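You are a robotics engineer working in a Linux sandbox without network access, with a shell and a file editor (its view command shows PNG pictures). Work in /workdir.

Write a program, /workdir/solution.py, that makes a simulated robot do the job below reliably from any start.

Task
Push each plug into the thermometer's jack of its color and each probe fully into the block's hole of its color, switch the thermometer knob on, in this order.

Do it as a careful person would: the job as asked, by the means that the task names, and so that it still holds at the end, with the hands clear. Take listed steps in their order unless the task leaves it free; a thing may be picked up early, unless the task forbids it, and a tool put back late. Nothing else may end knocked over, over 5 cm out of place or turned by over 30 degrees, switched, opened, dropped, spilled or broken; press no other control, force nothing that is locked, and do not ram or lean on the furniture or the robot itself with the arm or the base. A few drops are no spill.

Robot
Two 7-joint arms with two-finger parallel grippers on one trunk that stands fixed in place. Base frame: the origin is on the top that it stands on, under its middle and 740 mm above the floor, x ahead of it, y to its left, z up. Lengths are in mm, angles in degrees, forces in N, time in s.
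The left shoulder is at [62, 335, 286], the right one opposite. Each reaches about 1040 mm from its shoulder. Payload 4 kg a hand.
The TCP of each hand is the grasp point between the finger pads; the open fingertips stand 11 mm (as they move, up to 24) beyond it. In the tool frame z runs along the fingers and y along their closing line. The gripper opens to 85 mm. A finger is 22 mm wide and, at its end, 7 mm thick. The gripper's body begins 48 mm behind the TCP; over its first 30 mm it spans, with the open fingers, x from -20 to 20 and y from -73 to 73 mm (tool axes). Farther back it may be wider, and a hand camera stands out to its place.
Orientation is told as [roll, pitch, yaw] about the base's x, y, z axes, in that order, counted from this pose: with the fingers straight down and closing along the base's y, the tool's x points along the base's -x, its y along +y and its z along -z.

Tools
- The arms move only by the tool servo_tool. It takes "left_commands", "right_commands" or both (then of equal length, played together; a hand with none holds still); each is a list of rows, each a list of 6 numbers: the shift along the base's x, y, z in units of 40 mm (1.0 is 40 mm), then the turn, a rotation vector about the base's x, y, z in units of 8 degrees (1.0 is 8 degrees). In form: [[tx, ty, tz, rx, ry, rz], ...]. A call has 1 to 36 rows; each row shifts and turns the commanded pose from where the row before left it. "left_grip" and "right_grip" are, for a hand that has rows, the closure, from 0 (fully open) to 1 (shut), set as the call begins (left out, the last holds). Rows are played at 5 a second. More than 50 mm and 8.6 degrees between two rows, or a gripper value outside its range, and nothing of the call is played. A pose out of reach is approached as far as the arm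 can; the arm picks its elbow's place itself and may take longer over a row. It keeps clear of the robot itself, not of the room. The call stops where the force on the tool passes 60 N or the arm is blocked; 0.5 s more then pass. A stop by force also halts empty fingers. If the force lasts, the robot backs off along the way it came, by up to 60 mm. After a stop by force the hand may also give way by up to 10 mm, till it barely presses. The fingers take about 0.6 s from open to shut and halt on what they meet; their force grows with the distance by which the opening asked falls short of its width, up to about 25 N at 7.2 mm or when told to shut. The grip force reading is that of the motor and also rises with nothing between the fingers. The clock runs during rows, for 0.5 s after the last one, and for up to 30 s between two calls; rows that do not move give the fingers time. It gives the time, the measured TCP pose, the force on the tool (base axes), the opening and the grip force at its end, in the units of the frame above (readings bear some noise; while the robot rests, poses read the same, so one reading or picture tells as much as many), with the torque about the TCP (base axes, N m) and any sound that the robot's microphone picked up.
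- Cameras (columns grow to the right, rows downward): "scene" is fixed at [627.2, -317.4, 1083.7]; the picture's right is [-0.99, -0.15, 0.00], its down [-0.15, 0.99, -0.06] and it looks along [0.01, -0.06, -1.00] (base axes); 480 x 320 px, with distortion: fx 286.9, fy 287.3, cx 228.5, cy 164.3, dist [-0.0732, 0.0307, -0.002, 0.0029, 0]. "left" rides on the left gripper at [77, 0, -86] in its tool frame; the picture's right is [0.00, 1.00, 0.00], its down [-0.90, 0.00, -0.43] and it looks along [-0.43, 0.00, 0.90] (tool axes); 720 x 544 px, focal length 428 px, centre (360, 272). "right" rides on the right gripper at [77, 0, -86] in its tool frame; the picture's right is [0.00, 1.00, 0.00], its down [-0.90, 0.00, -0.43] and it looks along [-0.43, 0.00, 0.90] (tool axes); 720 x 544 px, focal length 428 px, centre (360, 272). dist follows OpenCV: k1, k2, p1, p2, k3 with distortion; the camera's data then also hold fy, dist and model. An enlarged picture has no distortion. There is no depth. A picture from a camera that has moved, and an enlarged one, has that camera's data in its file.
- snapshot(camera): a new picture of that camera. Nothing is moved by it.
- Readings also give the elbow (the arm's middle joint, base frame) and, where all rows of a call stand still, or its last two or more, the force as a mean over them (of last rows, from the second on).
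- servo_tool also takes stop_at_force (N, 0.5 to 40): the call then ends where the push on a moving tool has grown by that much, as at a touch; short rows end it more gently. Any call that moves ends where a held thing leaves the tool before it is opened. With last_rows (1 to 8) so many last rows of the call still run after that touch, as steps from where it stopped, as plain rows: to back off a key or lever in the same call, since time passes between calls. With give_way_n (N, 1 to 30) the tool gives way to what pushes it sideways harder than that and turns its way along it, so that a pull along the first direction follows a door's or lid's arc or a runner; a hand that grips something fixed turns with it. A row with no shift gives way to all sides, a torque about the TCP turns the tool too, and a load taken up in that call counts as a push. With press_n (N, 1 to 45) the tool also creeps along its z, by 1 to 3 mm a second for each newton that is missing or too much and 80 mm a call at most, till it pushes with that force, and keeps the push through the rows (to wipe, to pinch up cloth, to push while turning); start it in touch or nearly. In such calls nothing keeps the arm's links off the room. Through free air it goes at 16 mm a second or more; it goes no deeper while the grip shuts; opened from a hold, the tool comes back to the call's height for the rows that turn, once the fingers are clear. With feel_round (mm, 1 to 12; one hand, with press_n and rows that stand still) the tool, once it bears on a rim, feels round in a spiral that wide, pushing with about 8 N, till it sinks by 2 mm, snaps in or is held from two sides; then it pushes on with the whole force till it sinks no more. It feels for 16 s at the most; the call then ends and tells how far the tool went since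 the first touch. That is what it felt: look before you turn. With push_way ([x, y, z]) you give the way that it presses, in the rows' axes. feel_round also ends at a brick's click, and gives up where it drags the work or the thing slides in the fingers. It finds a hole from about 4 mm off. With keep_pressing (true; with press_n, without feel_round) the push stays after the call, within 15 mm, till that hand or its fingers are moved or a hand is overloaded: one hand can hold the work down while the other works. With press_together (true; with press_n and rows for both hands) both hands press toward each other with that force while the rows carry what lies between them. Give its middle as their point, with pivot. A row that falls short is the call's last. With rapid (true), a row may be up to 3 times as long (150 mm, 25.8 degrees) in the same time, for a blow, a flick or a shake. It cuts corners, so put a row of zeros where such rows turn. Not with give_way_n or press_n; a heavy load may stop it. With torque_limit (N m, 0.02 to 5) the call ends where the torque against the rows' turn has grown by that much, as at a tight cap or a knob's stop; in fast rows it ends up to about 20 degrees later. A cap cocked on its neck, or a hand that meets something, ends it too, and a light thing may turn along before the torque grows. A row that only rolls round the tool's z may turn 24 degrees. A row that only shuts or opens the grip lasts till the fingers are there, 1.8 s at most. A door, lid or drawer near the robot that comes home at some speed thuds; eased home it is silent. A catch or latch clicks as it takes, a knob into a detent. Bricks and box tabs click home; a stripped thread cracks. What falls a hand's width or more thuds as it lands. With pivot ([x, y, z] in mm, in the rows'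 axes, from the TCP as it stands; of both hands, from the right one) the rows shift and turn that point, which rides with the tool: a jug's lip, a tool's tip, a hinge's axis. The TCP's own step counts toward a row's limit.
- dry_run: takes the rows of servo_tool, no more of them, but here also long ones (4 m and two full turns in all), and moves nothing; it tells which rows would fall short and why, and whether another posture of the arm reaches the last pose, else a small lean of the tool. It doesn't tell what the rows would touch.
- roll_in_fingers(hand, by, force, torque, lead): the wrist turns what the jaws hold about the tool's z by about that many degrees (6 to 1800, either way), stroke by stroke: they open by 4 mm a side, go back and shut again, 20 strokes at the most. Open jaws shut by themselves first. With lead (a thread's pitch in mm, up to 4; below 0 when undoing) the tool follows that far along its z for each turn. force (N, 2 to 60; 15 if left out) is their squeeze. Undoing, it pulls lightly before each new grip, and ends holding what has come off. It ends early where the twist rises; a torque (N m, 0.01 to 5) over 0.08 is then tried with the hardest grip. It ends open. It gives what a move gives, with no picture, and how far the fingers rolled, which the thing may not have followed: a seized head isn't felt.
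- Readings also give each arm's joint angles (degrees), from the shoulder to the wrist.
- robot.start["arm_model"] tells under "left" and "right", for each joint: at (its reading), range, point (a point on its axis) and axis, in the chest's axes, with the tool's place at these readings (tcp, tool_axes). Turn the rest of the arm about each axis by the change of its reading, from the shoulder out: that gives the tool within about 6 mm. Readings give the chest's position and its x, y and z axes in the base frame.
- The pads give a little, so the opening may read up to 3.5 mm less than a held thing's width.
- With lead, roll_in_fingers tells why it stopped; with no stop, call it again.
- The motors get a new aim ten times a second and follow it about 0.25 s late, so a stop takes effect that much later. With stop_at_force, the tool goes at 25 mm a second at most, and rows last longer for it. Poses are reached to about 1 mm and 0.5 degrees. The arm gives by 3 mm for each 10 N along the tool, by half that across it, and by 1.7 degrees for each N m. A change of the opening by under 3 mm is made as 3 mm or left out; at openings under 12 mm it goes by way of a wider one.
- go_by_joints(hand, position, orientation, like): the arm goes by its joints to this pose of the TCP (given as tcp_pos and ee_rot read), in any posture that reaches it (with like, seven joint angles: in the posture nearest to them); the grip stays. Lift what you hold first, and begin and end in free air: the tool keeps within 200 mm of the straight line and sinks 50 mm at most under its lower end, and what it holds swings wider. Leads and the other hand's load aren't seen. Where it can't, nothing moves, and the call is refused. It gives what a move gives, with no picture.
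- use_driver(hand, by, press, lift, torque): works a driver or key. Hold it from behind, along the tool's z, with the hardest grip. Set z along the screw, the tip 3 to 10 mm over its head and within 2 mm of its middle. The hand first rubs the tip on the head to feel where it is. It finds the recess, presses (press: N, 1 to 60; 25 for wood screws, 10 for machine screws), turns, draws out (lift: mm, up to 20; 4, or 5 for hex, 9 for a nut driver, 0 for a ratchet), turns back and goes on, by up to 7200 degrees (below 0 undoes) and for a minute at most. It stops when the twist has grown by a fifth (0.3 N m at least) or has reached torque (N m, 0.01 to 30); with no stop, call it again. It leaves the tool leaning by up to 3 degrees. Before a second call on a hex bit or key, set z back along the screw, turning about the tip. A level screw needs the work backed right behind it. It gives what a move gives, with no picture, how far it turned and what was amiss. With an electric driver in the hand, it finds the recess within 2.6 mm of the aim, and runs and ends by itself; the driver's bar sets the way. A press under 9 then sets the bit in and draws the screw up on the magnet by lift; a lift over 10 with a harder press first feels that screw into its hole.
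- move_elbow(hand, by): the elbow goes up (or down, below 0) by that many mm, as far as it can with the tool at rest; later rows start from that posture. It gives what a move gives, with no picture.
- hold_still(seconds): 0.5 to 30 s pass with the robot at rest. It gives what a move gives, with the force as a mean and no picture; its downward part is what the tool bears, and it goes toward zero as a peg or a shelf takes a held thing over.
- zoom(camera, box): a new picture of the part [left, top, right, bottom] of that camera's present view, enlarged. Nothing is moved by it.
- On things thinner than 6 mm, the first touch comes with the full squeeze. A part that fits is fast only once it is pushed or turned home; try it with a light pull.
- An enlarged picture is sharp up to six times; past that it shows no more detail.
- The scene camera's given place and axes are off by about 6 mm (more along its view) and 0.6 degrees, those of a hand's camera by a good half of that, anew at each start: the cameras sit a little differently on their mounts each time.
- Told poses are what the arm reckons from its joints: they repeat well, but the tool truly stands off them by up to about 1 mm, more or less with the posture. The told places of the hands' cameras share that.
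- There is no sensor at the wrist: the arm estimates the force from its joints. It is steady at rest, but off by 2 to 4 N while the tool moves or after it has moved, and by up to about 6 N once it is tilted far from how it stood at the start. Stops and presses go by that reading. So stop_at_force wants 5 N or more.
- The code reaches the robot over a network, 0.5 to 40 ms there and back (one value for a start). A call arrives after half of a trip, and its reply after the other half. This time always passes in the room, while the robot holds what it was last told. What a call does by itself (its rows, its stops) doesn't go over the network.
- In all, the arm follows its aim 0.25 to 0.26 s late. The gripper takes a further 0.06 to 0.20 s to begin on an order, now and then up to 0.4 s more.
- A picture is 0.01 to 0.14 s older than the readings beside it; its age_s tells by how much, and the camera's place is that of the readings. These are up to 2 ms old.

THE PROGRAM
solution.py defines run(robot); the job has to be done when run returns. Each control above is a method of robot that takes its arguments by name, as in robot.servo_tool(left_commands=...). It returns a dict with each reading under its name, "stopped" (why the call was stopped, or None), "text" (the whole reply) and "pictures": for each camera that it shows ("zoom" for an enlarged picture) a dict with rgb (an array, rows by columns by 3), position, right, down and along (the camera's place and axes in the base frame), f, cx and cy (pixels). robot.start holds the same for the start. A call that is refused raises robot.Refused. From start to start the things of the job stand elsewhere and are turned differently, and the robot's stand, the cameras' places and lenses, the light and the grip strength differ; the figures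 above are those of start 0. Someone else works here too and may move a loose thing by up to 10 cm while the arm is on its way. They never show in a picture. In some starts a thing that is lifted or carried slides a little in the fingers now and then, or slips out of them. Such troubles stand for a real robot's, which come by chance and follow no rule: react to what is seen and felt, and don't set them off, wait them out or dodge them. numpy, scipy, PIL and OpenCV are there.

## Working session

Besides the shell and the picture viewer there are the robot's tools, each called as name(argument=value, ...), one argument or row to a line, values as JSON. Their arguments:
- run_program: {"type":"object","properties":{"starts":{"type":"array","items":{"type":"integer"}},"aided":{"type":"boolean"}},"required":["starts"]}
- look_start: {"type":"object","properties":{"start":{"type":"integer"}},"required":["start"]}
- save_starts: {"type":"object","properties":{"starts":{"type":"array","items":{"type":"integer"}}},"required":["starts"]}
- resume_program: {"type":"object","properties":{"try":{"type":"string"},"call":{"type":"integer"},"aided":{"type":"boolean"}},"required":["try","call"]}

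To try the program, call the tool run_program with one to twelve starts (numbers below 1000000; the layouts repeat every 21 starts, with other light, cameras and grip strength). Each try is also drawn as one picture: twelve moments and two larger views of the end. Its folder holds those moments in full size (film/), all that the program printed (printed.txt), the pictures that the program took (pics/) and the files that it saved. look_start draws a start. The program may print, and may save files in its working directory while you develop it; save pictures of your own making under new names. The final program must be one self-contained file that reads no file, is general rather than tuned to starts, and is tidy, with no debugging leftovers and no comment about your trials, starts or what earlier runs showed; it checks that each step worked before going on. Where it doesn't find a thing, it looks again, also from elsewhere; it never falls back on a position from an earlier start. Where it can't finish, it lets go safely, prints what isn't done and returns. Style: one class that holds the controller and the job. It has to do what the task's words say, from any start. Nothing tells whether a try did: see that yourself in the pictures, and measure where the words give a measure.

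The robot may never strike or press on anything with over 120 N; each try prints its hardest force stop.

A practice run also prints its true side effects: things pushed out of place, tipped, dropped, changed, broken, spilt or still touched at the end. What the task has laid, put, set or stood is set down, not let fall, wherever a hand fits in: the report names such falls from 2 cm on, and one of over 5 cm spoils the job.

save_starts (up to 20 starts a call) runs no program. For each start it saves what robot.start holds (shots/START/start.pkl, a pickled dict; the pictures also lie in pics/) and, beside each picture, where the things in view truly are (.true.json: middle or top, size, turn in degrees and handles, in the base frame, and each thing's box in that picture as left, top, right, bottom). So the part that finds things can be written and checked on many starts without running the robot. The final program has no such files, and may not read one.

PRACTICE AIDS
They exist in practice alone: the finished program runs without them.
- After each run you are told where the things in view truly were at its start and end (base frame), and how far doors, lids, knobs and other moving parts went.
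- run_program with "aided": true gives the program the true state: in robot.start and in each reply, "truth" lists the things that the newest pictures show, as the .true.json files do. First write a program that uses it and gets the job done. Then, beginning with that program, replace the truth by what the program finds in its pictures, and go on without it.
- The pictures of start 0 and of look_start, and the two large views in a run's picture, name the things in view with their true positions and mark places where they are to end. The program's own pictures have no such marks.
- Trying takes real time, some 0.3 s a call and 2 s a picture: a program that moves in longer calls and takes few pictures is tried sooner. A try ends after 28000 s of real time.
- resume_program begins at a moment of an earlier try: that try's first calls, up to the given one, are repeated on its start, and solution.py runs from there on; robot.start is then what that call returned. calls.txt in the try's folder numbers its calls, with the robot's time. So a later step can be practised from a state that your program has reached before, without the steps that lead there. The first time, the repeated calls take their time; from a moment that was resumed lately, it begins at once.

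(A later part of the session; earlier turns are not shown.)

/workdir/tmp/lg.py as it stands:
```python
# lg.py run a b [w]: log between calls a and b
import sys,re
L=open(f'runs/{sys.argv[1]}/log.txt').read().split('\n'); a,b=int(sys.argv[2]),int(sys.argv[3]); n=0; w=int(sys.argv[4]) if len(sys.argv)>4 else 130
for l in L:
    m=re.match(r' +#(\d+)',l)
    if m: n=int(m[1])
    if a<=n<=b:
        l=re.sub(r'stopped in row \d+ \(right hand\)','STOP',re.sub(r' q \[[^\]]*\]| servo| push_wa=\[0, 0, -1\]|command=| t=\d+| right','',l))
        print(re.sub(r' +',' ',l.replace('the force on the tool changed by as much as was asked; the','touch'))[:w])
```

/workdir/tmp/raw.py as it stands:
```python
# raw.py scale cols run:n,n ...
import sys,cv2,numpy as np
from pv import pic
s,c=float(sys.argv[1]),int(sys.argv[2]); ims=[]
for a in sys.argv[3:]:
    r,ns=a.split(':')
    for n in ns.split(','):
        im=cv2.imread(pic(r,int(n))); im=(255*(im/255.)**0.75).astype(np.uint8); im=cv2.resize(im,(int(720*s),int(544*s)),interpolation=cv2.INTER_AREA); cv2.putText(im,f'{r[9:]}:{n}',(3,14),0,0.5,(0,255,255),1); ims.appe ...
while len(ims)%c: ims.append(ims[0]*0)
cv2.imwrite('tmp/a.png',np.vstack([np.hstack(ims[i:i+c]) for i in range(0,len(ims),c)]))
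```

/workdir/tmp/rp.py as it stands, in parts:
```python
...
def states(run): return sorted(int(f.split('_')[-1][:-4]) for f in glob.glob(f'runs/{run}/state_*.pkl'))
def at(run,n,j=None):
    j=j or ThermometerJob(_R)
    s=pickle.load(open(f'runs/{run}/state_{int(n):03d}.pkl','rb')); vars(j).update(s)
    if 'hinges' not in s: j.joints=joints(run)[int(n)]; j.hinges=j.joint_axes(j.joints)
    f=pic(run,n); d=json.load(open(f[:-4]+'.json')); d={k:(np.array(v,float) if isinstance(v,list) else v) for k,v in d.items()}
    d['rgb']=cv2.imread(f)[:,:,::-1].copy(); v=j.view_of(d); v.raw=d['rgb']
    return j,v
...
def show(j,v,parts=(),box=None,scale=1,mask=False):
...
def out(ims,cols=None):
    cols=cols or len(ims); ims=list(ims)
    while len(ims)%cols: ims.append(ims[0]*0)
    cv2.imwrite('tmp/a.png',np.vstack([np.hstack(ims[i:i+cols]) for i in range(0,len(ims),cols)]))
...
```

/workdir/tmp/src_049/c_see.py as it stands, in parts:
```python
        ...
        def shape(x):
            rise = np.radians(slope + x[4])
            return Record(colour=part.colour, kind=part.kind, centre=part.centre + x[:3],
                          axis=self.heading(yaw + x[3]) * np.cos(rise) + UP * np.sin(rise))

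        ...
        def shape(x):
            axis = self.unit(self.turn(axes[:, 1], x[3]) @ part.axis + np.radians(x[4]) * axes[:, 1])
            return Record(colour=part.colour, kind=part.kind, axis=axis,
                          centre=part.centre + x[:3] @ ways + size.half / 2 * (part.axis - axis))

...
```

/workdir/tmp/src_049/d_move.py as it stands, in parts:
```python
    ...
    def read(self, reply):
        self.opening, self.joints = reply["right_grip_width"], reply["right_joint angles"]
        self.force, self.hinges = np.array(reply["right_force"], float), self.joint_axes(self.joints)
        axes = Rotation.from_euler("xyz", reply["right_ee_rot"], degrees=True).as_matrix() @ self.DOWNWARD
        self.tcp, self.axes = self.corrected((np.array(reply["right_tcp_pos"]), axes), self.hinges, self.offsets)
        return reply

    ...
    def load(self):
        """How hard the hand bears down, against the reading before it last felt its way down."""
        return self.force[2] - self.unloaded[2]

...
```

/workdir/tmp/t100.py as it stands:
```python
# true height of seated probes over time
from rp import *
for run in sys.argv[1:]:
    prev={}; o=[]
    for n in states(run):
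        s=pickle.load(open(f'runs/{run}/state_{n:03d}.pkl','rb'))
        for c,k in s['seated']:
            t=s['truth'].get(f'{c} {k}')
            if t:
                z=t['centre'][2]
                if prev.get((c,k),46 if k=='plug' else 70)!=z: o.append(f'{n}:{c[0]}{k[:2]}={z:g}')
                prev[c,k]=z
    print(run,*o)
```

View /workdir/tmp/a.png

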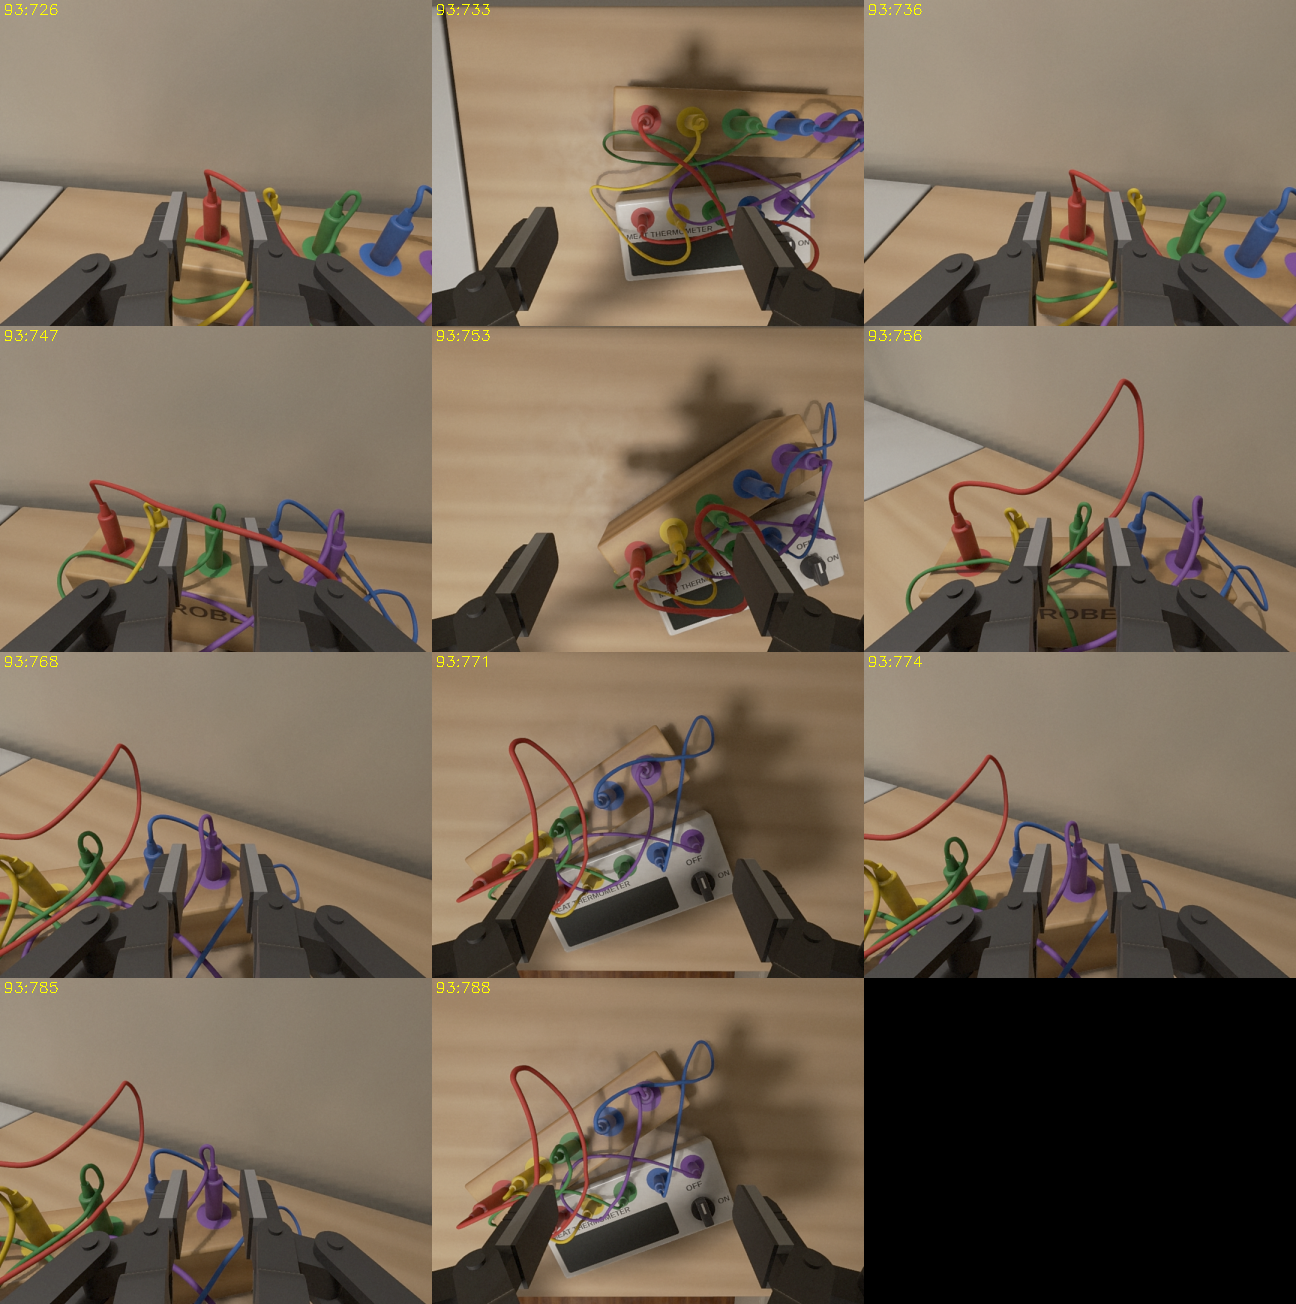

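```bash
cd /workdir && export PYTHONPATH=$PYTHONPATH:tmp && cat tmp/t62.py; ls runs | cut -c1-3 | sort | uniq -c | tail -14 | tr '\n' ' '; for b in 036 037 038 039 040 042; do python3 tmp/t62.py $(ls runs | grep "^${b}_"); done 2>&1 | cut -c1-200
```

```text
# rack motion over a run (my estimates)
from rp import *
for run in sys.argv[1:]:
    last={}; o=[]
    for f in sorted(glob.glob(f'runs/{run}/state_*.pkl'),key=lambda s:int(s.split('_')[-1][:-4])):
        s=pickle.load(open(f,'rb'))
        for k,r in s['racks'].items():
            if k not in last: last[k]=(r,r)
            a,b=last[k]
            if np.linalg.norm(r.centre-b.centre)>4 or abs(r.yaw-b.yaw)>2:
                o.append('%s %s(%.0f,%.0f,%.0f°)'%(f.split('_')[-1][:-4],k[:2],*uv(r.centre-a.centre)[:2],r.yaw-a.yaw)); last[k]=(a,r)
    print(run,' '.join(o))
      1 029       1 030       1 031      10 032       4 033       1 034       1 035      12 036      12 037       8 038       5 039      12 040       8 041      12 042 036_start44 009 pl(6,-1,1°) 009 pr(5,-1,0°) 011 pl(-1,2,1°) 011 pr(-0,1,0°) 013 pl(4,3,1°) 020 pr(4,2,0°) 720 pl(5,11,-2°)
036_start47 009 pl(-2,-4,0°) 048 pl(0,-1,-0°) 070 pl(3,-4,1°) 109 pl(-3,-6,1°) 167 pl(-9,-6,4°) 218 pl(-12,-4,6°) 245 pl(-15,-1,10°) 268 pl(-19,-4,10°) 294 pl(-23,0,14°) 303 pl(-26,4,18°) 305 pl(-29,6
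036_start50 007 pl(-4,-2,1°) 007 pr(-5,-1,1°) 009 pr(-7,-5,1°) 011 pr(-1,0,2°) 013 pr(-2,-5,1°) 099 pl(-1,-4,1°) 254 pl(-4,-7,-1°) 378 pl(-9,-11,-1°) 404 pl(-8,-10,-4°) 432 pl(-11,-13,-3°) 455 pl(-5,-
036_start52 007 pl(-3,-5,-1°) 007 pr(-3,-4,-1°) 009 pl(-1,-9,-1°) 009 pr(-1,-8,-1°) 011 pl(0,-1,-1°) 013 pl(2,-5,-1°) 013 pr(3,-6,-0°) 750 pr(0,-12,-14°) 767 pl(-23,13,6°) 865 pl(-21,18,3°)
036_start53 616 pr(1,-22,11°) 691 pl(-1,2,-2°)
036_start55 016 pl(-4,2,-0°) 016 pr(-5,-0,-1°) 194 pl(-8,0,-1°) 364 pl(-12,-1,-1°) 707 pl(-8,4,-4°)
036_start56 007 pl(-5,4,-1°) 007 pr(-4,3,1°) 009 pl(-10,4,-1°) 009 pr(-9,3,1°) 011 pl(-1,-2,-1°) 011 pr(0,-2,1°) 013 pl(-8,-2,-1°) 013 pr(-7,-3,1°) 355 pl(-5,-9,-3°) 395 pl(-141,5,-27°) 512 pl(-146,-0
036_start57 007 pr(-4,2,1°) 009 pl(-7,2,-0°) 011 pl(0,-2,-0°) 011 pr(1,-1,1°) 013 pl(-5,-2,-0°) 013 pr(-5,-4,1°) 778 pr(18,-30,16°) 781 pr(15,-28,11°) 894 pr(21,-38,8°) 903 pl(-2,-2,-2°)
036_start59 169 pl(-2,-2,2°) 226 pl(1,-5,1°) 670 pl(3,-1,-3°)
036_start60 007 pr(-4,2,-0°) 009 pl(-5,1,0°) 011 pl(1,-2,0°) 013 pl(-4,-2,0°) 013 pr(-6,-3,-1°) 706 pl(2,2,-3°)
036_start61 007 pl(-7,-3,-0°) 007 pr(-6,-3,-0°) 009 pr(-8,-7,-0°) 011 pl(-1,-2,0°) 011 pr(0,-2,0°) 013 pl(-3,-7,-0°) 013 pr(-2,-8,0°) 114 pl(1,-8,-1°) 165 pl(-2,-14,-0°) 242 pl(3,-42,10°) 326 pl(-0,-4
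036_start62 066 pl(-0,1,2°) 127 pl(4,-14,1°) 189 pl(7,-31,8°) 880 pr(-6,-3,21°)
037_start63 017 pl(-3,-8,-0°) 017 pr(-3,-7,-1°) 755 pl(-1,-6,-3°)
037_start64 015 pl(-4,-3,-0°) 015 pr(-4,-3,-1°) 760 pl(-2,1,-4°)
037_start66 076 pl(14,-26,-13°) 124 pl(9,-66,-16°) 262 pl(14,-69,-17°) 279 pl(15,-97,-6°) 432 pl(19,-126,-17°) 577 pr(4,1,0°) 858 pl(24,-123,-21°)
037_start67 368 pl(8,-12,-4°) 563 pr(1,-5,1°) 659 pr(2,-7,4°) 757 pr(4,-3,6°) 957 pl(11,-8,-7°)
037_start68 015 pl(3,-3,0°) 325 pl(-6,-37,-18°) 380 pl(-27,-53,-32°) 416 pl(-22,-35,-18°) 484 pl(-42,-41,-8°) 495 pl(-50,-41,-6°)
037_start69 569 pr(2,-4,0°) 667 pr(2,-3,7°) 681 pr(2,-7,12°)
037_start70 019 pl(5,1,-1°) 019 pr(3,3,-1°) 590 pr(8,3,-1°) 750 pl(7,1,-4°)
037_start71 015 pl(7,-3,-0°) 015 pr(9,-1,0°) 602 pr(11,-2,2°) 872 pl(9,-1,-3°)
037_start72 019 pl(-4,-4,0°) 019 pr(-4,-4,0°) 063 pl(-0,-6,0°) 153 pl(0,-5,3°) 300 pl(-2,-8,3°) 796 pr(-1,-5,3°) 814 pl(-8,4,4°) 816 pl(1,3,8°) 1088 pl(-1,7,5°) 1162 pl(-4,6,2°) 1188 pl(1,11,-3°)
037_start75 025 pl(-6,-1,-1°) 025 pr(-6,-1,0°) 080 pl(3,-30,-13°) 289 pl(6,-57,-5°) 619 pr(-13,-34,-24°) 630 pr(-9,-65,7°) 632 pl(4,-64,-0°) 632 pr(-4,-79,20°) 776 pr(-4,-76,16°) 847 pr(51,-92,12°) 90
037_start79 015 pl(8,4,1°) 015 pr(9,6,1°) 148 pl(1,4,2°) 224 pl(12,-21,11°) 351 pl(31,-57,34°) 405 pl(53,-67,43°) 474 pl(50,-71,44°) 904 pr(11,10,1°) 1052 pr(11,11,3°)
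037_start82 018 pl(-4,4,0°) 018 pr(-3,3,0°) 411 pl(-45,4,3°) 616 pr(-4,-1,-2°) 823 pr(-3,-3,5°) 836 pr(-2,-5,9°) 933 pr(-0,-5,13°) 1200 pr(1,-6,11°) 1241 pr(1,-6,8°) 1342 pl(-46,16,6°) 1354 pl(-46,19,
038_start44 017 pl(4,3,1°) 017 pr(4,2,0°) 083 pl(5,3,3°)
038_start47 016 pl(3,-6,-0°) 016 pr(4,-5,1°)
038_start57 019 pl(-5,-3,-0°) 019 pr(-5,-5,1°)
038_start59 081 pl(-7,-1,2°) 402 pl(-5,-1,5°)
038_start68 015 pl(2,-3,0°)
038_start72 015 pl(-3,-3,-1°) 015 pr(-2,-5,-1°)
038_start79 015 pl(8,4,1°) 015 pr(8,5,1°) 251 pl(-9,-19,9°)
038_start82 019 pl(-4,4,0°) 019 pr(-3,3,-1°) 365 pl(-7,1,1°)
039_start100 
039_start16 
039_start37 
039_start58 
039_start79 015 pl(8,4,1°) 015 pr(9,6,1°)
040_start100 222 pl(4,1,-0°)
040_start101 628 pr(-2,-9,1°) 804 pr(-1,-5,-1°)
040_start103 782 pl(4,0,-3°)
040_start104 019 pl(-4,-2,-1°) 019 pr(-3,-3,-0°) 263 pl(-6,-3,-3°) 370 pl(-5,-7,-4°) 558 pl(114,-22,-17°) 686 pl(-69,-22,8°) 764 pl(-66,-17,5°)
040_start121 017 pr(-1,-6,-1°) 460 pl(-2,-3,-0°)
040_start86 016 pl(6,-1,1°) 016 pr(5,1,0°) 175 pl(7,1,3°) 396 pl(12,-2,3°) 568 pl(8,1,3°) 875 pl(10,6,0°)
040_start87 021 pr(-3,-3,1°) 026 pl(-4,-2,-1°) 527 pl(57,-0,-18°) 592 pr(-29,18,11°) 710 pr(-126,-14,7°) 712 pl(-12,29,-9°)
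040_start89 025 pl(-6,-0,0°) 025 pr(-6,1,1°) 805 pl(-6,3,-3°)
040_start93 770 pl(5,1,-2°)
040_start96 015 pr(43,-1,0°)
040_start98 732 pl(1,3,-3°)
040_start99 190 pl(-2,-4,1°) 219 pl(-6,-2,2°) 978 pl(-3,3,-2°)
042_start100 094 pl(-3,-2,2°) 227 pl(-1,-6,3°) 897 pl(2,-5,0°)
042_start101 318 pl(6,-1,-1°) 658 pr(2,-3,4°) 670 pr(2,-7,7°) 783 pr(6,-13,13°) 867 pr(10,-15,12°) 1129 pl(11,1,-3°)
042_start104 019 pl(-4,-2,-1°) 024 pr(-2,-4,-0°) 192 pl(-7,-3,-4°) 1036 pl(-3,-0,-7°)
042_start115 018 pl(-6,-4,-1°) 018 pr(-7,-6,-1°) 664 pr(-5,-5,4°) 678 pr(-5,-5,7°) 1016 pl(-5,-1,-4°)
042_start116 019 pl(-3,-4,-0°) 019 pr(-2,-5,-0°) 434 pl(-6,-7,0°) 1018 pl(-2,-2,-3°)
042_start118 373 pl(-5,-3,2°) 731 pr(-4,-1,4°)
042_start121 015 pr(-0,-6,-1°) 139 pl(-2,-4,-1°) 933 pl(0,-2,-4°)
042_start123 019 pl(-6,-1,0°) 019 pr(-6,-1,-1°) 285 pl(-7,-5,2°) 333 pr(-13,1,-1°) 863 pl(-4,0,-1°)
042_start87 017 pl(-4,-3,0°) 017 pr(-5,-3,-0°) 077 pl(-7,-5,1°) 787 pl(-6,-1,-1°)
042_start93 284 pl(3,-3,0°) 756 pr(64,-63,37°) 774 pl(113,-29,17°)
042_start96 017 pl(-1,4,-1°) 017 pr(0,4,-0°) 832 pl(1,5,-5°)
042_start99 124 pl(-1,-4,1°)
```

```bash
cd /workdir && export PYTHONPATH=$PYTHONPATH:tmp && cat > tmp/t112.py <<'E'
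from rp import *
rows=[]
for run in sys.argv[1:]:
    L=open(f'runs/{run}/log.txt').read().split('\n'); S=states(run); cur=None; n=0
    for l in L:
        m=re.match(r' +#(\d+)',l)
        if m: n=int(m[1])
        m=re.match(r'> push_on_end \(\((\w+),(\w+)\),(\d+)',l)
        if m: cur=m.groups()
        m=re.match(r'< push_on_end (\S+)',l)
        if m and cur[2]=='9' and m[1]!='None':
            nx=[s for s in S if s>n]
            if not nx: continue
            t=pickle.load(open(f'runs/{run}/state_{nx[0]:03d}.pkl','rb'))['truth'].get(cur[0]+' '+cur[1])
            if t: rows.append((cur[1],float(m[1]),t['centre'][2],run,n,cur[0]))
for kind,z0 in (('plug',46),('probe',70)):
    R=[r for r in rows if r[0]==kind]; f=np.array([r[1] for r in R]); z=np.array([r[2] for r in R])-z0
    print(kind,len(R),'home felt pct',np.percentile(f[z<0.7],[0,1,10,50,90,99,100]).round(2))
    for r in sorted(R,key=lambda r:r[1]):
        if r[1]>0.75 and r[1]<3 or r[2]-z0>0.6 and r[1]<3: print('  %.2f z=%.1f'%(r[1],r[2]-z0),*r[3:])
E
python3 tmp/t112.py $(ls runs | grep -E "^0(36|37|38|39|40|42)_")
```

```text
Traceback (most recent call last):
  File "/workdir/tmp/t112.py", line 11, in <module>
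    if m and cur[2]=='9' and m[1]!='None':
             ~~~^^^
TypeError: 'NoneType' object is not subscriptable
```

```bash
cd /workdir && export PYTHONPATH=$PYTHONPATH:tmp && sed -i "s/if m and cur\[2\]/if m and cur and cur[2]/" tmp/t112.py && python3 tmp/t112.py $(ls runs | grep -E "^0(36|37|38|39|40|42)_")
```

```text
plug 160 home felt pct [-0.6 -0.5 -0.3  0.1  0.4  0.8  0.8]
  0.76 z=0.0 042_start101 337 purple
  0.77 z=0.0 038_start79 392 red
  1.83 z=2.0 038_start72 402 blue
  1.93 z=2.0 038_start72 380 blue
probe 147 home felt pct [-0.5 -0.4 -0.1  0.3  0.7  2.4  2.9]
  0.85 z=0.0 040_start98 584 blue
  0.89 z=0.0 040_start89 775 red
  0.97 z=0.0 042_start101 864 purple
  1.13 z=0.0 042_start118 965 green
  1.39 z=3.0 042_start100 845 red
  1.75 z=0.0 042_start87 741 purple
  2.17 z=0.0 042_start115 922 green
  2.19 z=0.0 042_start115 956 green
  2.26 z=0.0 042_start118 928 green
  2.38 z=0.0 042_start104 915 purple
  2.42 z=0.0 042_start116 973 purple
  2.58 z=3.0 040_start104 529 purple
  2.70 z=3.0 042_start116 577 purple
  2.90 z=3.0 042_start101 614 purple
  2.92 z=0.0 042_start93 782 purple
```

```bash
cd /workdir && export PYTHONPATH=$PYTHONPATH:tmp && python3 tmp/ev2.py 042_start100 | tail -8 | cut -c1-400; python3 tmp/lg.py 042_start100 812 852 150 | grep -v 'grip=0.68'; python3 tmp/t100.py 042_start100 | tail -12;  python3 tmp/raw.py 0.6 3 042_start100:$(python3 -c "
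from rp import *
print(','.join(str(n) for n in states('042_start100') if 790<n<852))")
```

```text
475 blue probe park 493 lay(968,91,154) 496 check_row out=-1 out=0.5 out=0.5 out=-2 out=-1 
499 green probe 513 seat arch-1 pt=-0.3,-0.5 snap out=-0.5 out=1 felt=0.1 
553 purple probe 571 seat arch-1 pt=0.2,0.1 snap out=0.5 felt=0.2 
608 blue probe 611 turn(purple,80) 637 seat arch1 pt=-0.4,-0.4 snap out=-0.5 felt=0.5 
672 yellow probe 690 seat arch1 pt=-0.5,-0.5 out=5.5 out=5.5 out=5 snap felt=0.9 out=0 out=0 felt=0.4 
759 red probe 762 turn(green,80) 775 turn(green,80) 801 seat arch1 pt=-0.,-1.5 snap out=1 out=1.5 felt=1.3 
845 green probe out=0 out=0.5 felt=0.3 
863 purple probe out=-0.5 felt=0.4 874 check_row out=2 out=-0.5 out=0 out=-1 out=0.5 877 check_row out=-1 out=-0.5 out=0 out=-1 out=-0.5 880 switch
 #812 2 [594.4 274.4 188. ] F [ 1.3 2.4 -1.7] w 13.6 
 #813 zoom
 held <red probe c=[599.9 293.3 173.5] hd=3 sl=90>
< find_point [-0. -1.5 0. ]
< find_hole [604.5 291.3 80. ]
 #814 2 [598.8 272.7 188.5] F [ 1.8 2.8 -0.6] w 13.6 
 #815 12 stop_at=6 [598.4 272.5 175. ] F [ 1.3 0.6 -2. ] w 13.6 
< enter True
 #816 14 stop_at=12 [598.4 273. 147.2] F [-0.4 3.7 -0.5] w 13.6 STOP: touch
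 #817 6 press_n=15.4 [598.5 273.4 145.8] F [ 0.3 -3.3 13.8] w 13.6 
 #818 6 press_n=15.4 [598.5 273.7 127.5] F [0.6 0.6 5.1] w 13.6 
 #819 6 press_n=15.4 [598.5 273.4 115.8] F [0.9 0.8 8.5] w 13.6 heard: snap
 #820 6 press_n=15.4 [598.7 273.2 115.7] F [ 0.2 0.5 14.6] w 13.6 
 #821 6 press_n=2.4 [598.1 273. 117.1] F [1.4 3.1 5. ] w 13.6 
 #823 1 [596.3 271.7 125. ] F [ 0.4 2. -1.6] w 27.1 
 #824 3 [585.9 235.7 150.2] F [ 0.4 1.7 -0.8] w 27.1 
> push_on_end ((red,probe),9)
 #826 9 [623.2 231.7 156.4] F [ 1.2 1.7 -1.7] w 27.1 
 #827 snapshot
< standing_out 1.00
 #828 3 grip=0.0 [623.1 231.8 156.4] F [ 1.3 2.2 -1.6] w 85.1 
> go_home ()
 #829 15 [687.6 188.7 326.3] F [ 1.7 2.9 -0.1] w 85.1 
 #830 1 [687.6 188.7 326.2] F [ 2. 3.3 -0.2] w 85.1 
 #831 move_ hand=right by=300 [688.5 188.6 327. ] F [ 1.6 2.5 -0.3] w 85.1 
 #832 go_by hand=right positio=[619.4951840873778, -353.77265199827906, 325.9] orienta=[0.0, 42.00000000000001, 177.56699632452202] like=[-2.433003675
 #833 11 [605.1 239.5 217.5] F [-0.8 0.9 -1.2] w 85.1 
 #834 snapshot
 #836 13 [623.5 232.2 156.8] F [ 0.3 0.4 -2.3] w 26.9 
 #837 snapshot
< standing_out 1.50
 #838 1 grip=0.88 [620.6 242.5 142.7] F [ 0.8 -0.1 -1.2] w 10.8 
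 #839 3 [609.9 275.3 142.8] F [-1.4 0.4 -2.6] w 10.8 
 #840 7 stop_at=6 [609.4 275.5 137.3] F [-0.7 2.1 -0.7] w 10.8 STOP: touch 
 #841 12 press_n=6.4 [609.2 275.3 135.5] F [-0.4 1.8 5.5] w 11.5 
 #842 6 press_n=1.0 [610. 275.9 135.9] F [-0.7 1.5 2.4] w 11.5 
 #844 1 [610. 275.7 144.2] F [-0.8 0.1 -1.2] w 27.1 
 #845 3 [623.2 231.8 152.1] F [ 0.5 0.9 -3.5] w 27.1 
< push_on_end 1.39
> install ((green,probe))
> push_on_end ((green,probe),9)
 #847 6 [707.1 244.1 156.4] F [ 1. 1.1 -1.3] w 27.1 
 #848 snapshot
< standing_out 0.00
 #849 3 grip=0.0 [706.8 244. 157.4] F [ 0.8 2.2 -0.8] w 85.1 
> go_home ()
 #850 15 [688.6 187.7 326. ] F [ 0.5 1.5 -1.1] w 85.1 
 #851 11 [687.7 251.9 216.4] F [0.4 2.6 0.5] w 85.1 
 #852 snapshot
042_start100 717:ypr=76 744:ypr=70 827:rpr=73
```

View /workdir/tmp/a.png

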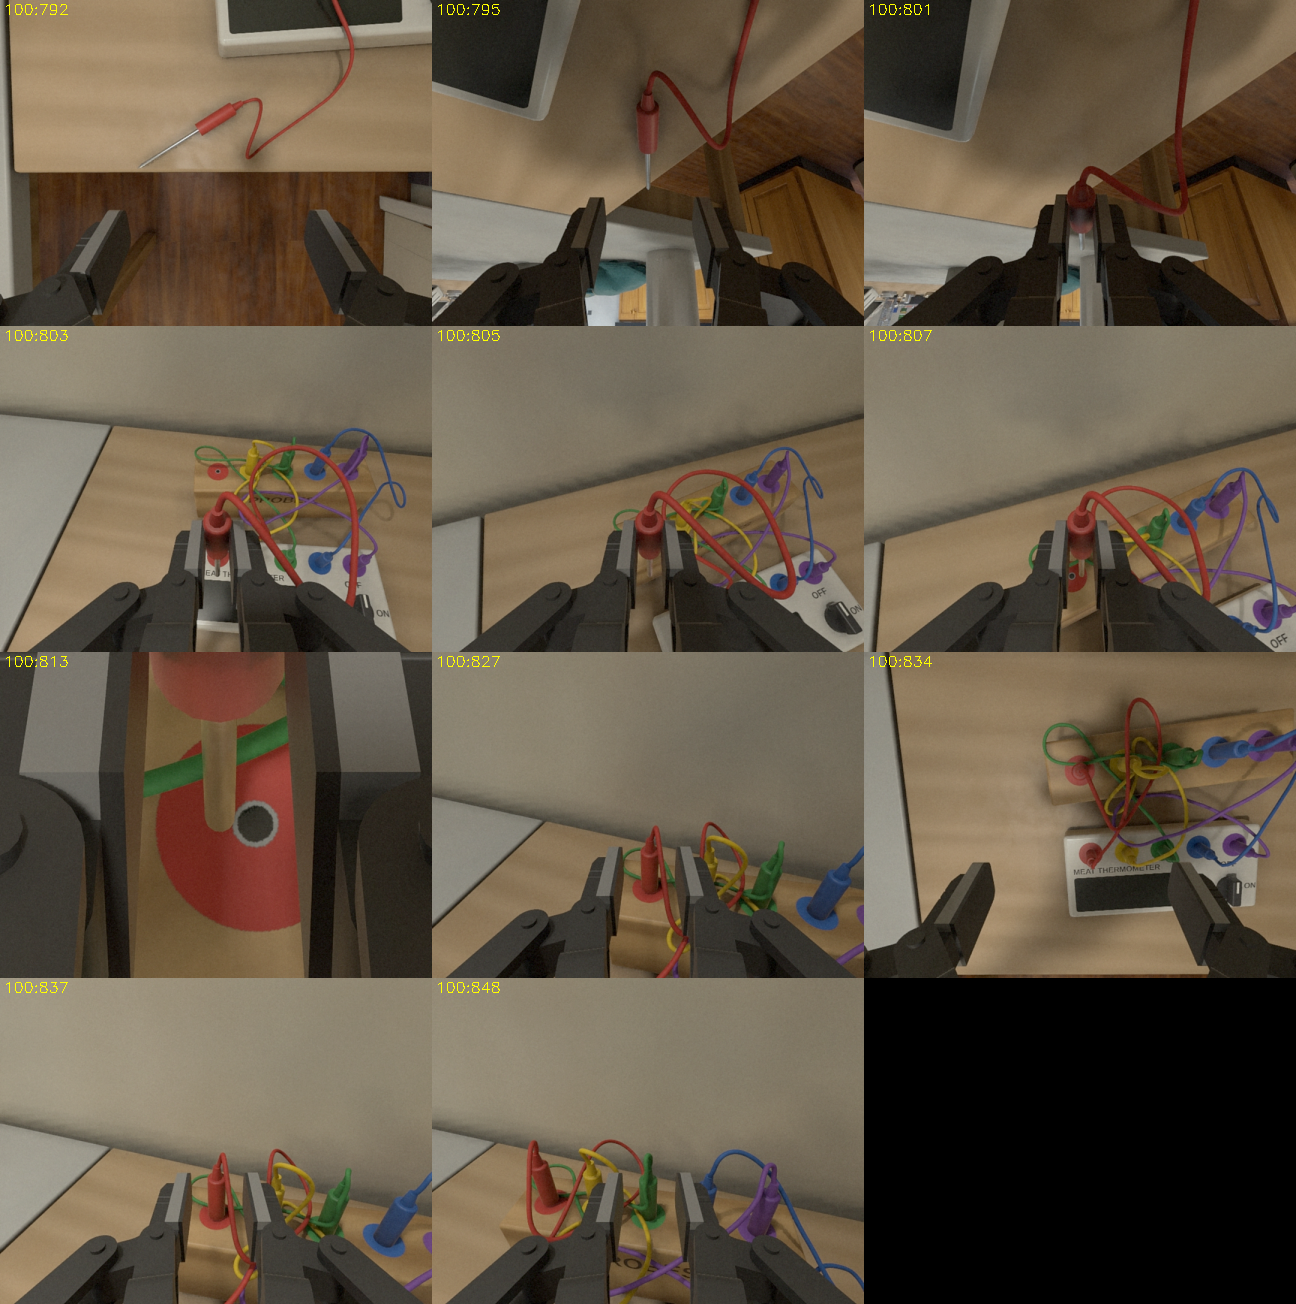

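```bash
cd /workdir && export PYTHONPATH=$PYTHONPATH:tmp && cat > tmp/t113.py <<'E'
from rp import *
ims=[]
for a in sys.argv[1:]:
    run,n=a.split(':'); n=int(n); S=states(run); k=max(s for s in S if s<n)
    j,v=at(run,k); im=show(j,v,box=(260,230,460,430),scale=2); cv2.putText(im,a[9:],(3,14),0,0.5,(0,255,255),1); ims.append(im)
    for l in open(f'runs/{run}/log.txt'):
        m=re.match(r' +#(\d+) ',l)
        if m and n-7<int(m[1])<n-2: print(a,re.sub(r' +',' ',re.sub(r'q \[[^]]*\]','',l)).strip()[:130])
out(ims,3)
E
python3 tmp/t113.py 042_start87:741 042_start115:922 042_start118:928 042_start104:915 042_start116:973 042_start93:782
```

```text
042_start87:741 #735 t=1292 servo command=3 [801.4 281.7 142.2] F [ 0.2 1.8 -0.4] w 10.5
042_start87:741 #736 t=1294 servo command=7 stop_at=6 [801.5 281.8 136.7] F [0.6 2.5 1.5] w 10.5 stopped in row 6 (right hand): the force on the t
042_start87:741 #737 t=1297 servo command=12 press_n=8.6 push_wa=[0, 0, -1] [801.6 283.4 135.2] F [0.3 2.7 7.5] w 10.8
042_start87:741 #738 t=1298 servo command=6 press_n=2.6 push_wa=[0, 0, -1] [801.6 282.3 136. ] F [0.3 3.4 4.2] w 10.8
042_start115:922 #916 t=1686 servo command=3 [708.7 289.3 142.4] F [-0.7 -4.1 -0.9] w 10.9
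042_start115:922 #917 t=1687 servo command=7 stop_at=6 [708.9 289.3 136.4] F [-1.1 -2.2 -0.5] w 11.2 stopped in row 6 (right hand): the force on th
042_start115:922 #918 t=1690 servo command=12 press_n=8.1 push_wa=[0, 0, -1] [708.5 289.8 135.1] F [-1.9 -2.5 7.4] w 10.9
042_start115:922 #919 t=1692 servo command=6 press_n=2.1 push_wa=[0, 0, -1] [708.1 289.8 135.6] F [-1.4 -2.1 3.4] w 10.5
042_start118:928 #922 t=1719 servo command=2 [699. 270.8 142.7] F [ 1.6 -2.1 2.6] w 10.5
042_start118:928 #923 t=1721 servo command=7 stop_at=6 [699.2 271.1 140. ] F [ 1.1 -0.1 3. ] w 10.5 stopped in row 4 (right hand): the force on the
042_start118:928 #924 t=1724 servo command=12 press_n=11.6 push_wa=[0, 0, -1] [699.3 271.4 135.5] F [ 0.4 -0.7 9.4] w 10.5
042_start118:928 #925 t=1725 servo command=6 press_n=5.6 push_wa=[0, 0, -1] [699.4 271.3 135.8] F [ 0.2 -0.8 7.1] w 10.5
042_start104:915 #909 t=1679 servo command=3 [796.3 266.2 141.8] F [ 1. -4.4 0.6] w 10.5
042_start104:915 #910 t=1680 servo command=6 stop_at=6 [796.6 267.2 137. ] F [ 0.4 -2.8 2.4] w 10.5 stopped in row 4 (right hand): the force on the
042_start104:915 #911 t=1683 servo command=12 press_n=9.6 push_wa=[0, 0, -1] [796.6 267.1 136. ] F [ 0.1 -2.1 8.4] w 10.5
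042_start104:915 #912 t=1685 servo command=6 press_n=3.6 push_wa=[0, 0, -1] [796.4 267.1 136.7] F [ 0.3 -2. 5.3] w 10.5
042_start116:973 #967 t=1797 servo command=3 [788.7 271.1 141.9] F [ 4.7 -1.5 -1.9] w 10.8
042_start116:973 #968 t=1799 servo command=6 stop_at=6 [788.5 272. 137.4] F [4.2 0.3 0.7] w 10.8 stopped in row 4 (right hand): the force on the to
042_start116:973 #969 t=1802 servo command=12 press_n=7.1 push_wa=[0, 0, -1] [788.8 272.1 136. ] F [3.2 0.5 6. ] w 10.8
042_start116:973 #970 t=1803 servo command=6 press_n=1.1 push_wa=[0, 0, -1] [788.4 271.5 137.2] F [3.4 0.5 3.5] w 10.8
042_start93:782 #776 t=1339 servo command=3 [840.2 267. 143.7] F [-0.9 -1.5 -0.7] w 11.2
042_start93:782 #777 t=1340 servo command=7 stop_at=6 [839.8 267.2 138.5] F [-0.4 1.2 2.3] w 11.2 stopped in row 5 (right hand): the force on the 
042_start93:782 #778 t=1343 servo command=12 press_n=8.3 push_wa=[0, 0, -1] [840.1 267.6 137. ] F [-0.9 0.8 7.4] w 11.2
042_start93:782 #779 t=1345 servo command=6 press_n=2.3 push_wa=[0, 0, -1] [839.8 267.3 137.9] F [-1.2 1. 4.1] w 11.2
```

View /workdir/tmp/a.png

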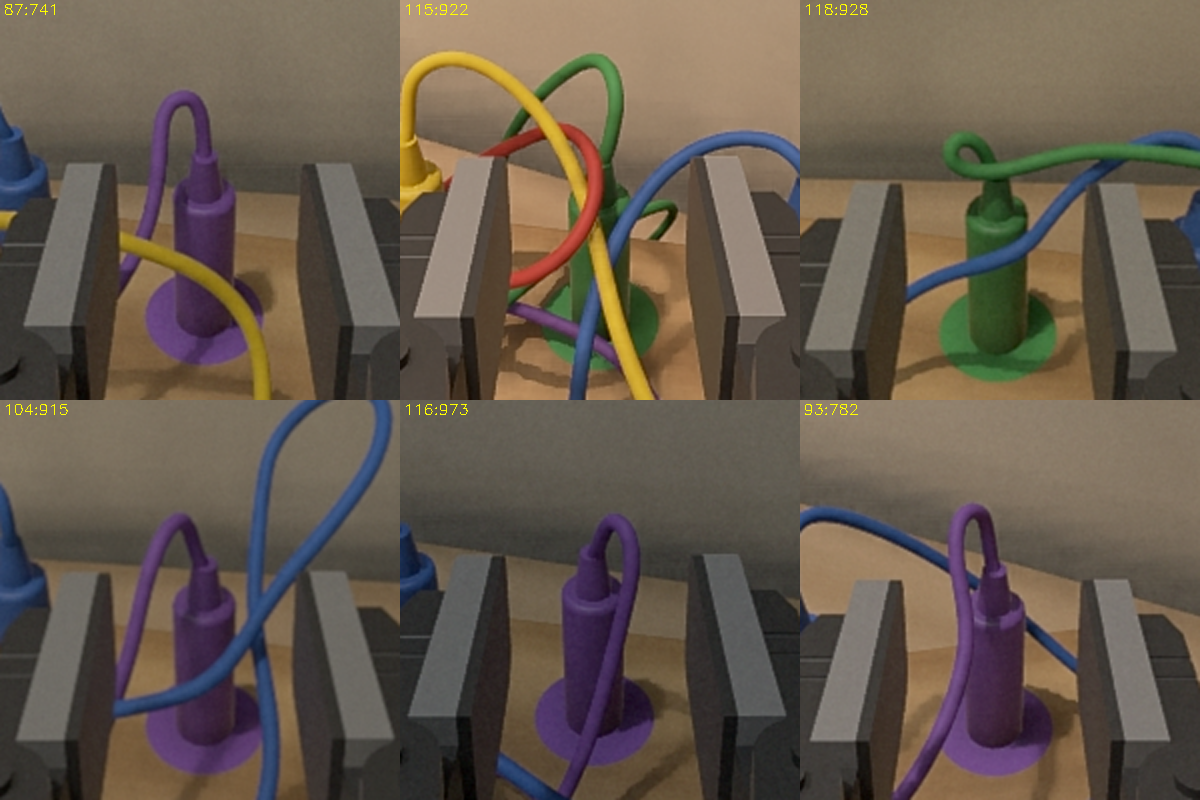

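```bash
cd /workdir && export PYTHONPATH=$PYTHONPATH:tmp && python3 tmp/t100.py $(ls runs | grep "^042_"); python3 tmp/ev2.py $(ls runs | grep "^042_") | grep -oE "^042_start[0-9]+|[0-9]+ turn\([a-z]+" | tr '\n' ' '; echo; python3 tmp/ev2.py 042_start121 042_start104 042_start123 042_start115 042_start101 | grep -E "042|MISS|!!|SNAG|slip|draw" | cut -c1-420
```

```text
042_start100 717:ypr=76 744:ypr=70 827:rpr=73
042_start101 584:ppr=73 637:ppr=94 658:ppr=113 709:ppr=73 763:ppr=96 783:ppr=113 855:ppr=70
042_start104 640:ypr=74 664:ypr=70
042_start115 574:bpr=73 644:bpr=90 664:bpr=113 712:bpr=70 982:gpr=76 999:gpr=70
042_start116 73:ppl=53 90:ppl=52 112:ppl=46 569:ppr=73 623:ppr=93 643:ppr=113 690:ppr=70
042_start118 516:ppr=73 533:ppr=70 640:bpr=73 668:bpr=74 690:bpr=73 711:bpr=93 731:bpr=113 793:bpr=70
042_start121
042_start123
042_start87
042_start93 753:rpr=71
042_start96 733:rpr=73 756:rpr=70
042_start99
042_start100 611 turn(purple 762 turn(green 775 turn(green 042_start101 157 turn(purple 169 turn(purple 919 turn(green 990 turn(green 1003 turn(green 042_start104 527 turn(purple 589 turn(green 686 turn(green 698 turn(green 042_start115 524 turn(purple 724 turn(purple 736 turn(purple 042_start116 701 turn(purple 713 turn(purple 789 turn(green 857 turn(green 869 turn(green 042_start118 545 turn(green 557 turn(green 042_start121 630 turn(purple 788 turn(green 800 turn(green 042_start123 511 turn(green 523 turn(green 726 turn(yellow 042_start87 507 turn(purple 569 turn(green 645 turn(green 042_start93 512 turn(purple 576 turn(green 647 turn(green 659 turn(green 671 turn(yellow 042_start96 520 turn(purple 583 turn(green 595 turn(green 042_start99 
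042_start121 
369 red probe park 390 !! pick the fingers did not close on it alone 
390 red probe park 406 !! pick the fingers did not close on it alone 
406 yellow probe park 425 !! pick the fingers did not close on it alone 
425 yellow probe park 447 !! pick the fingers did not close on it alone 
691 yellow probe 712 !! pick the fingers did not close on it alone 
042_start104 
682 red probe 686 turn(green,80) 698 turn(green,80) 724 SNAG 724 lay(503,62,-4) 740 lay(438,85,30) 754 SNAG 754 lay(442,78,-3) 771 lay(438,85,30) 787 lay(438,85,30) 804 lay(438,85,30) 807 !! install it does not come to lie well 
807 red probe 827 lay(423,119,20) 842 SNAG 842 lay(426,112,-7) 858 lay(423,119,20) 874 lay(423,119,20) 890 lay(423,119,20) 893 !! install it does not come to lie well 
042_start123 
325 blue plug 344 !! pick the fingers did not close on it alone 
344 blue plug 363 !! pick the fingers did not close on it alone 
042_start115 
521 blue probe 524 turn(purple,80) 550 seat arch-1 pt=0.1,-0.4 out=1 out=1 felt=2.5 out=2.5 felt=3.2 out=2.5 snap felt=2.6 out=2.5 felt=3.4 out=1.5 627 draw_out out=19 647 draw_out pop out=42 667 draw_out 675 seat arch-1 688 brush pt=0.4,-0.3 snap out=-1.5 felt=0.3 
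904 green probe out=-0.5 out=0.5 felt=2.1 out=31.5 out=32 felt=1.0 out=31.5 out=-1.5 felt=2.1 out=None out=None 969 draw_out 975 !! draw_out it slipped from the fingers 
042_start101 
535 purple probe 557 seat arch1 pt=-0.9,-0.9 snap out=3 felt=3.2 out=2.5 felt=2.9 out=2.5 felt=2.9 out=3.5 620 draw_out out=23.5 641 draw_out pop out=43.5 661 draw_out 668 seat arch1 680 brush pt=-0.9,-0.9 snap out=3.5 felt=3.6 out=2 felt=3.3 out=2.5 felt=3.1 out=1.5 746 draw_out out=26 766 draw_out pop out=43 786 draw_out 795 lay(953,144,159) 816 seat arch-1 828 brush pt=0.2,-0.4 snap out=0 felt=0.9 
```

```bash
cd /workdir && export PYTHONPATH=$PYTHONPATH:tmp && cat > tmp/t114.py <<'E'
from rp import *
ims=[]
for a in sys.argv[1:]:
    run,n=a.split(':'); n=int(n); S=states(run); i=S.index(n)
    for k in S[i-2:i+1]:
        j,v=at(run,k); big=v.raw.shape[0]!=544 or v.f>1000
        im=cv2.resize(show(j,v),(330,250)) if big else cv2.resize(show(j,v,box=(215,230,505,450)),(330,250),interpolation=cv2.INTER_CUBIC)
        cv2.putText(im,run[9:]+':%d'%k,(3,14),0,0.5,(0,255,255),1); ims.append(im)
out(ims,3)
E
python3 tmp/t114.py 042_start101:584 042_start101:709 042_start115:574 042_start116:569 042_start118:640
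```

```text
(no output)
```

View /workdir/tmp/a.png

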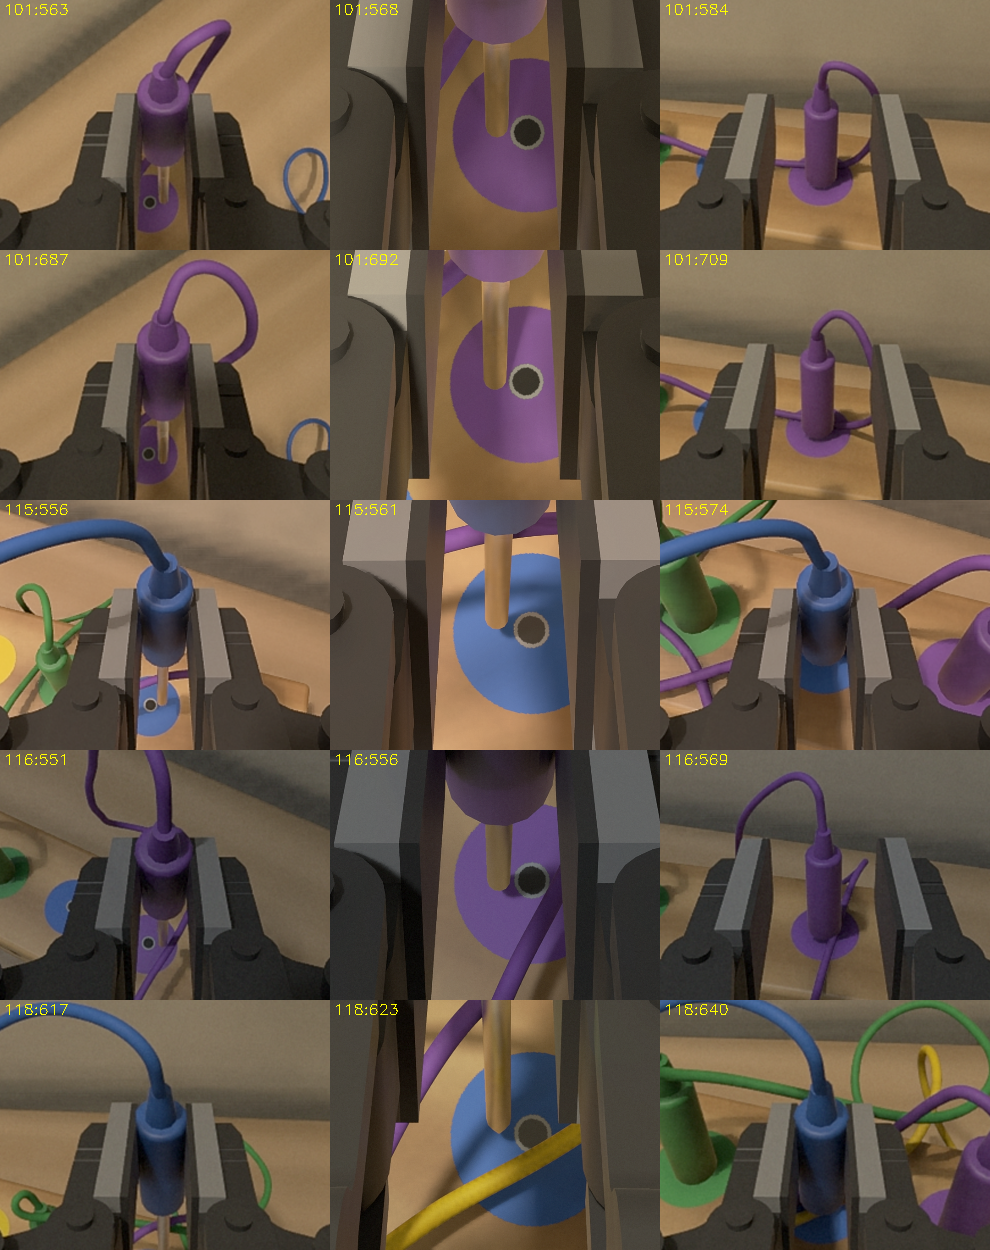

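```bash
cd /workdir && export PYTHONPATH=$PYTHONPATH:tmp && cat tmp/t85.py; python3 tmp/t85.py 042_start121 042_start123
```

```text
# failed picks
import re,sys
for run in sys.argv[1:]:
    L=open(f'runs/{run}/log.txt').read().split('\n')
    for i,l in enumerate(L):
        if l.startswith('> pick'):
            c=L[i+1:i+12]; k=next(n for n,x in enumerate(c) if 'grip=1.0' in x); bad=any(x.startswith('!!') for x in c[:k+4])
            n=[re.match(r' +#(\d+) snap',x) for x in L[i-8:i]]; n=[x[1] for x in n if x]
            cost=[x for x in L[i-14:i] if x.startswith('< choose_grip <')]
            g=re.search(r'<grip (\S+) (\S+) (\S+)',l)
            if bad or int(g[3])>15: print(run[9:],n,'BAD' if bad else 'ok',re.sub(r' +',' ',l[7:-9]),cost and cost[-1].split()[-1],'w',re.search(r' w (\S+)',c[k])[1])
121 ['383'] BAD (<red probe c=[839.5 195.6 7. ] hd=76 sl=0 m=0.11>,<grip -20 0 60 r0  269> w 0.0
121 ['400'] BAD (<red probe c=[839.4 195.8 7. ] hd=77 sl=0 m=0.11>,<grip -20 0 52 r0  169> w 0.0
121 ['419'] BAD (<yellow probe c=[790.1 116.6 18.4] hd=-10 sl=-11 m=0.16>,<grip 0 0 52 r0  56> w 0.0
121 ['438'] BAD (<yellow probe c=[790.9 116.3 17.6] hd=-9 sl=-24 m=0.16>,<grip -20 0 60 r0  63> w 0.0
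121 ['705'] BAD (<yellow probe c=[790.2 115.5 18.7] hd=-9 sl=-10 m=0.19>,<grip 0 0 60 r0  60> w 0.0
121 ['726'] ok (<yellow probe c=[789.9 115.7 18.4] hd=-9 sl=-9 m=0.11>,<grip 0 0 44 r0  66> w 1.2
123 ['338'] BAD (<blue plug c=[1086.3 223.3 6. ] hd=112 sl=-0 m=0.06>,<grip -55 -50 0 r0  38> w 28.4
123 ['357'] BAD (<blue plug c=[1085.9 223.4 6. ] hd=113 sl=-0 m=0.06>,<grip -55 -50 0 r0  118> w 28.4
```

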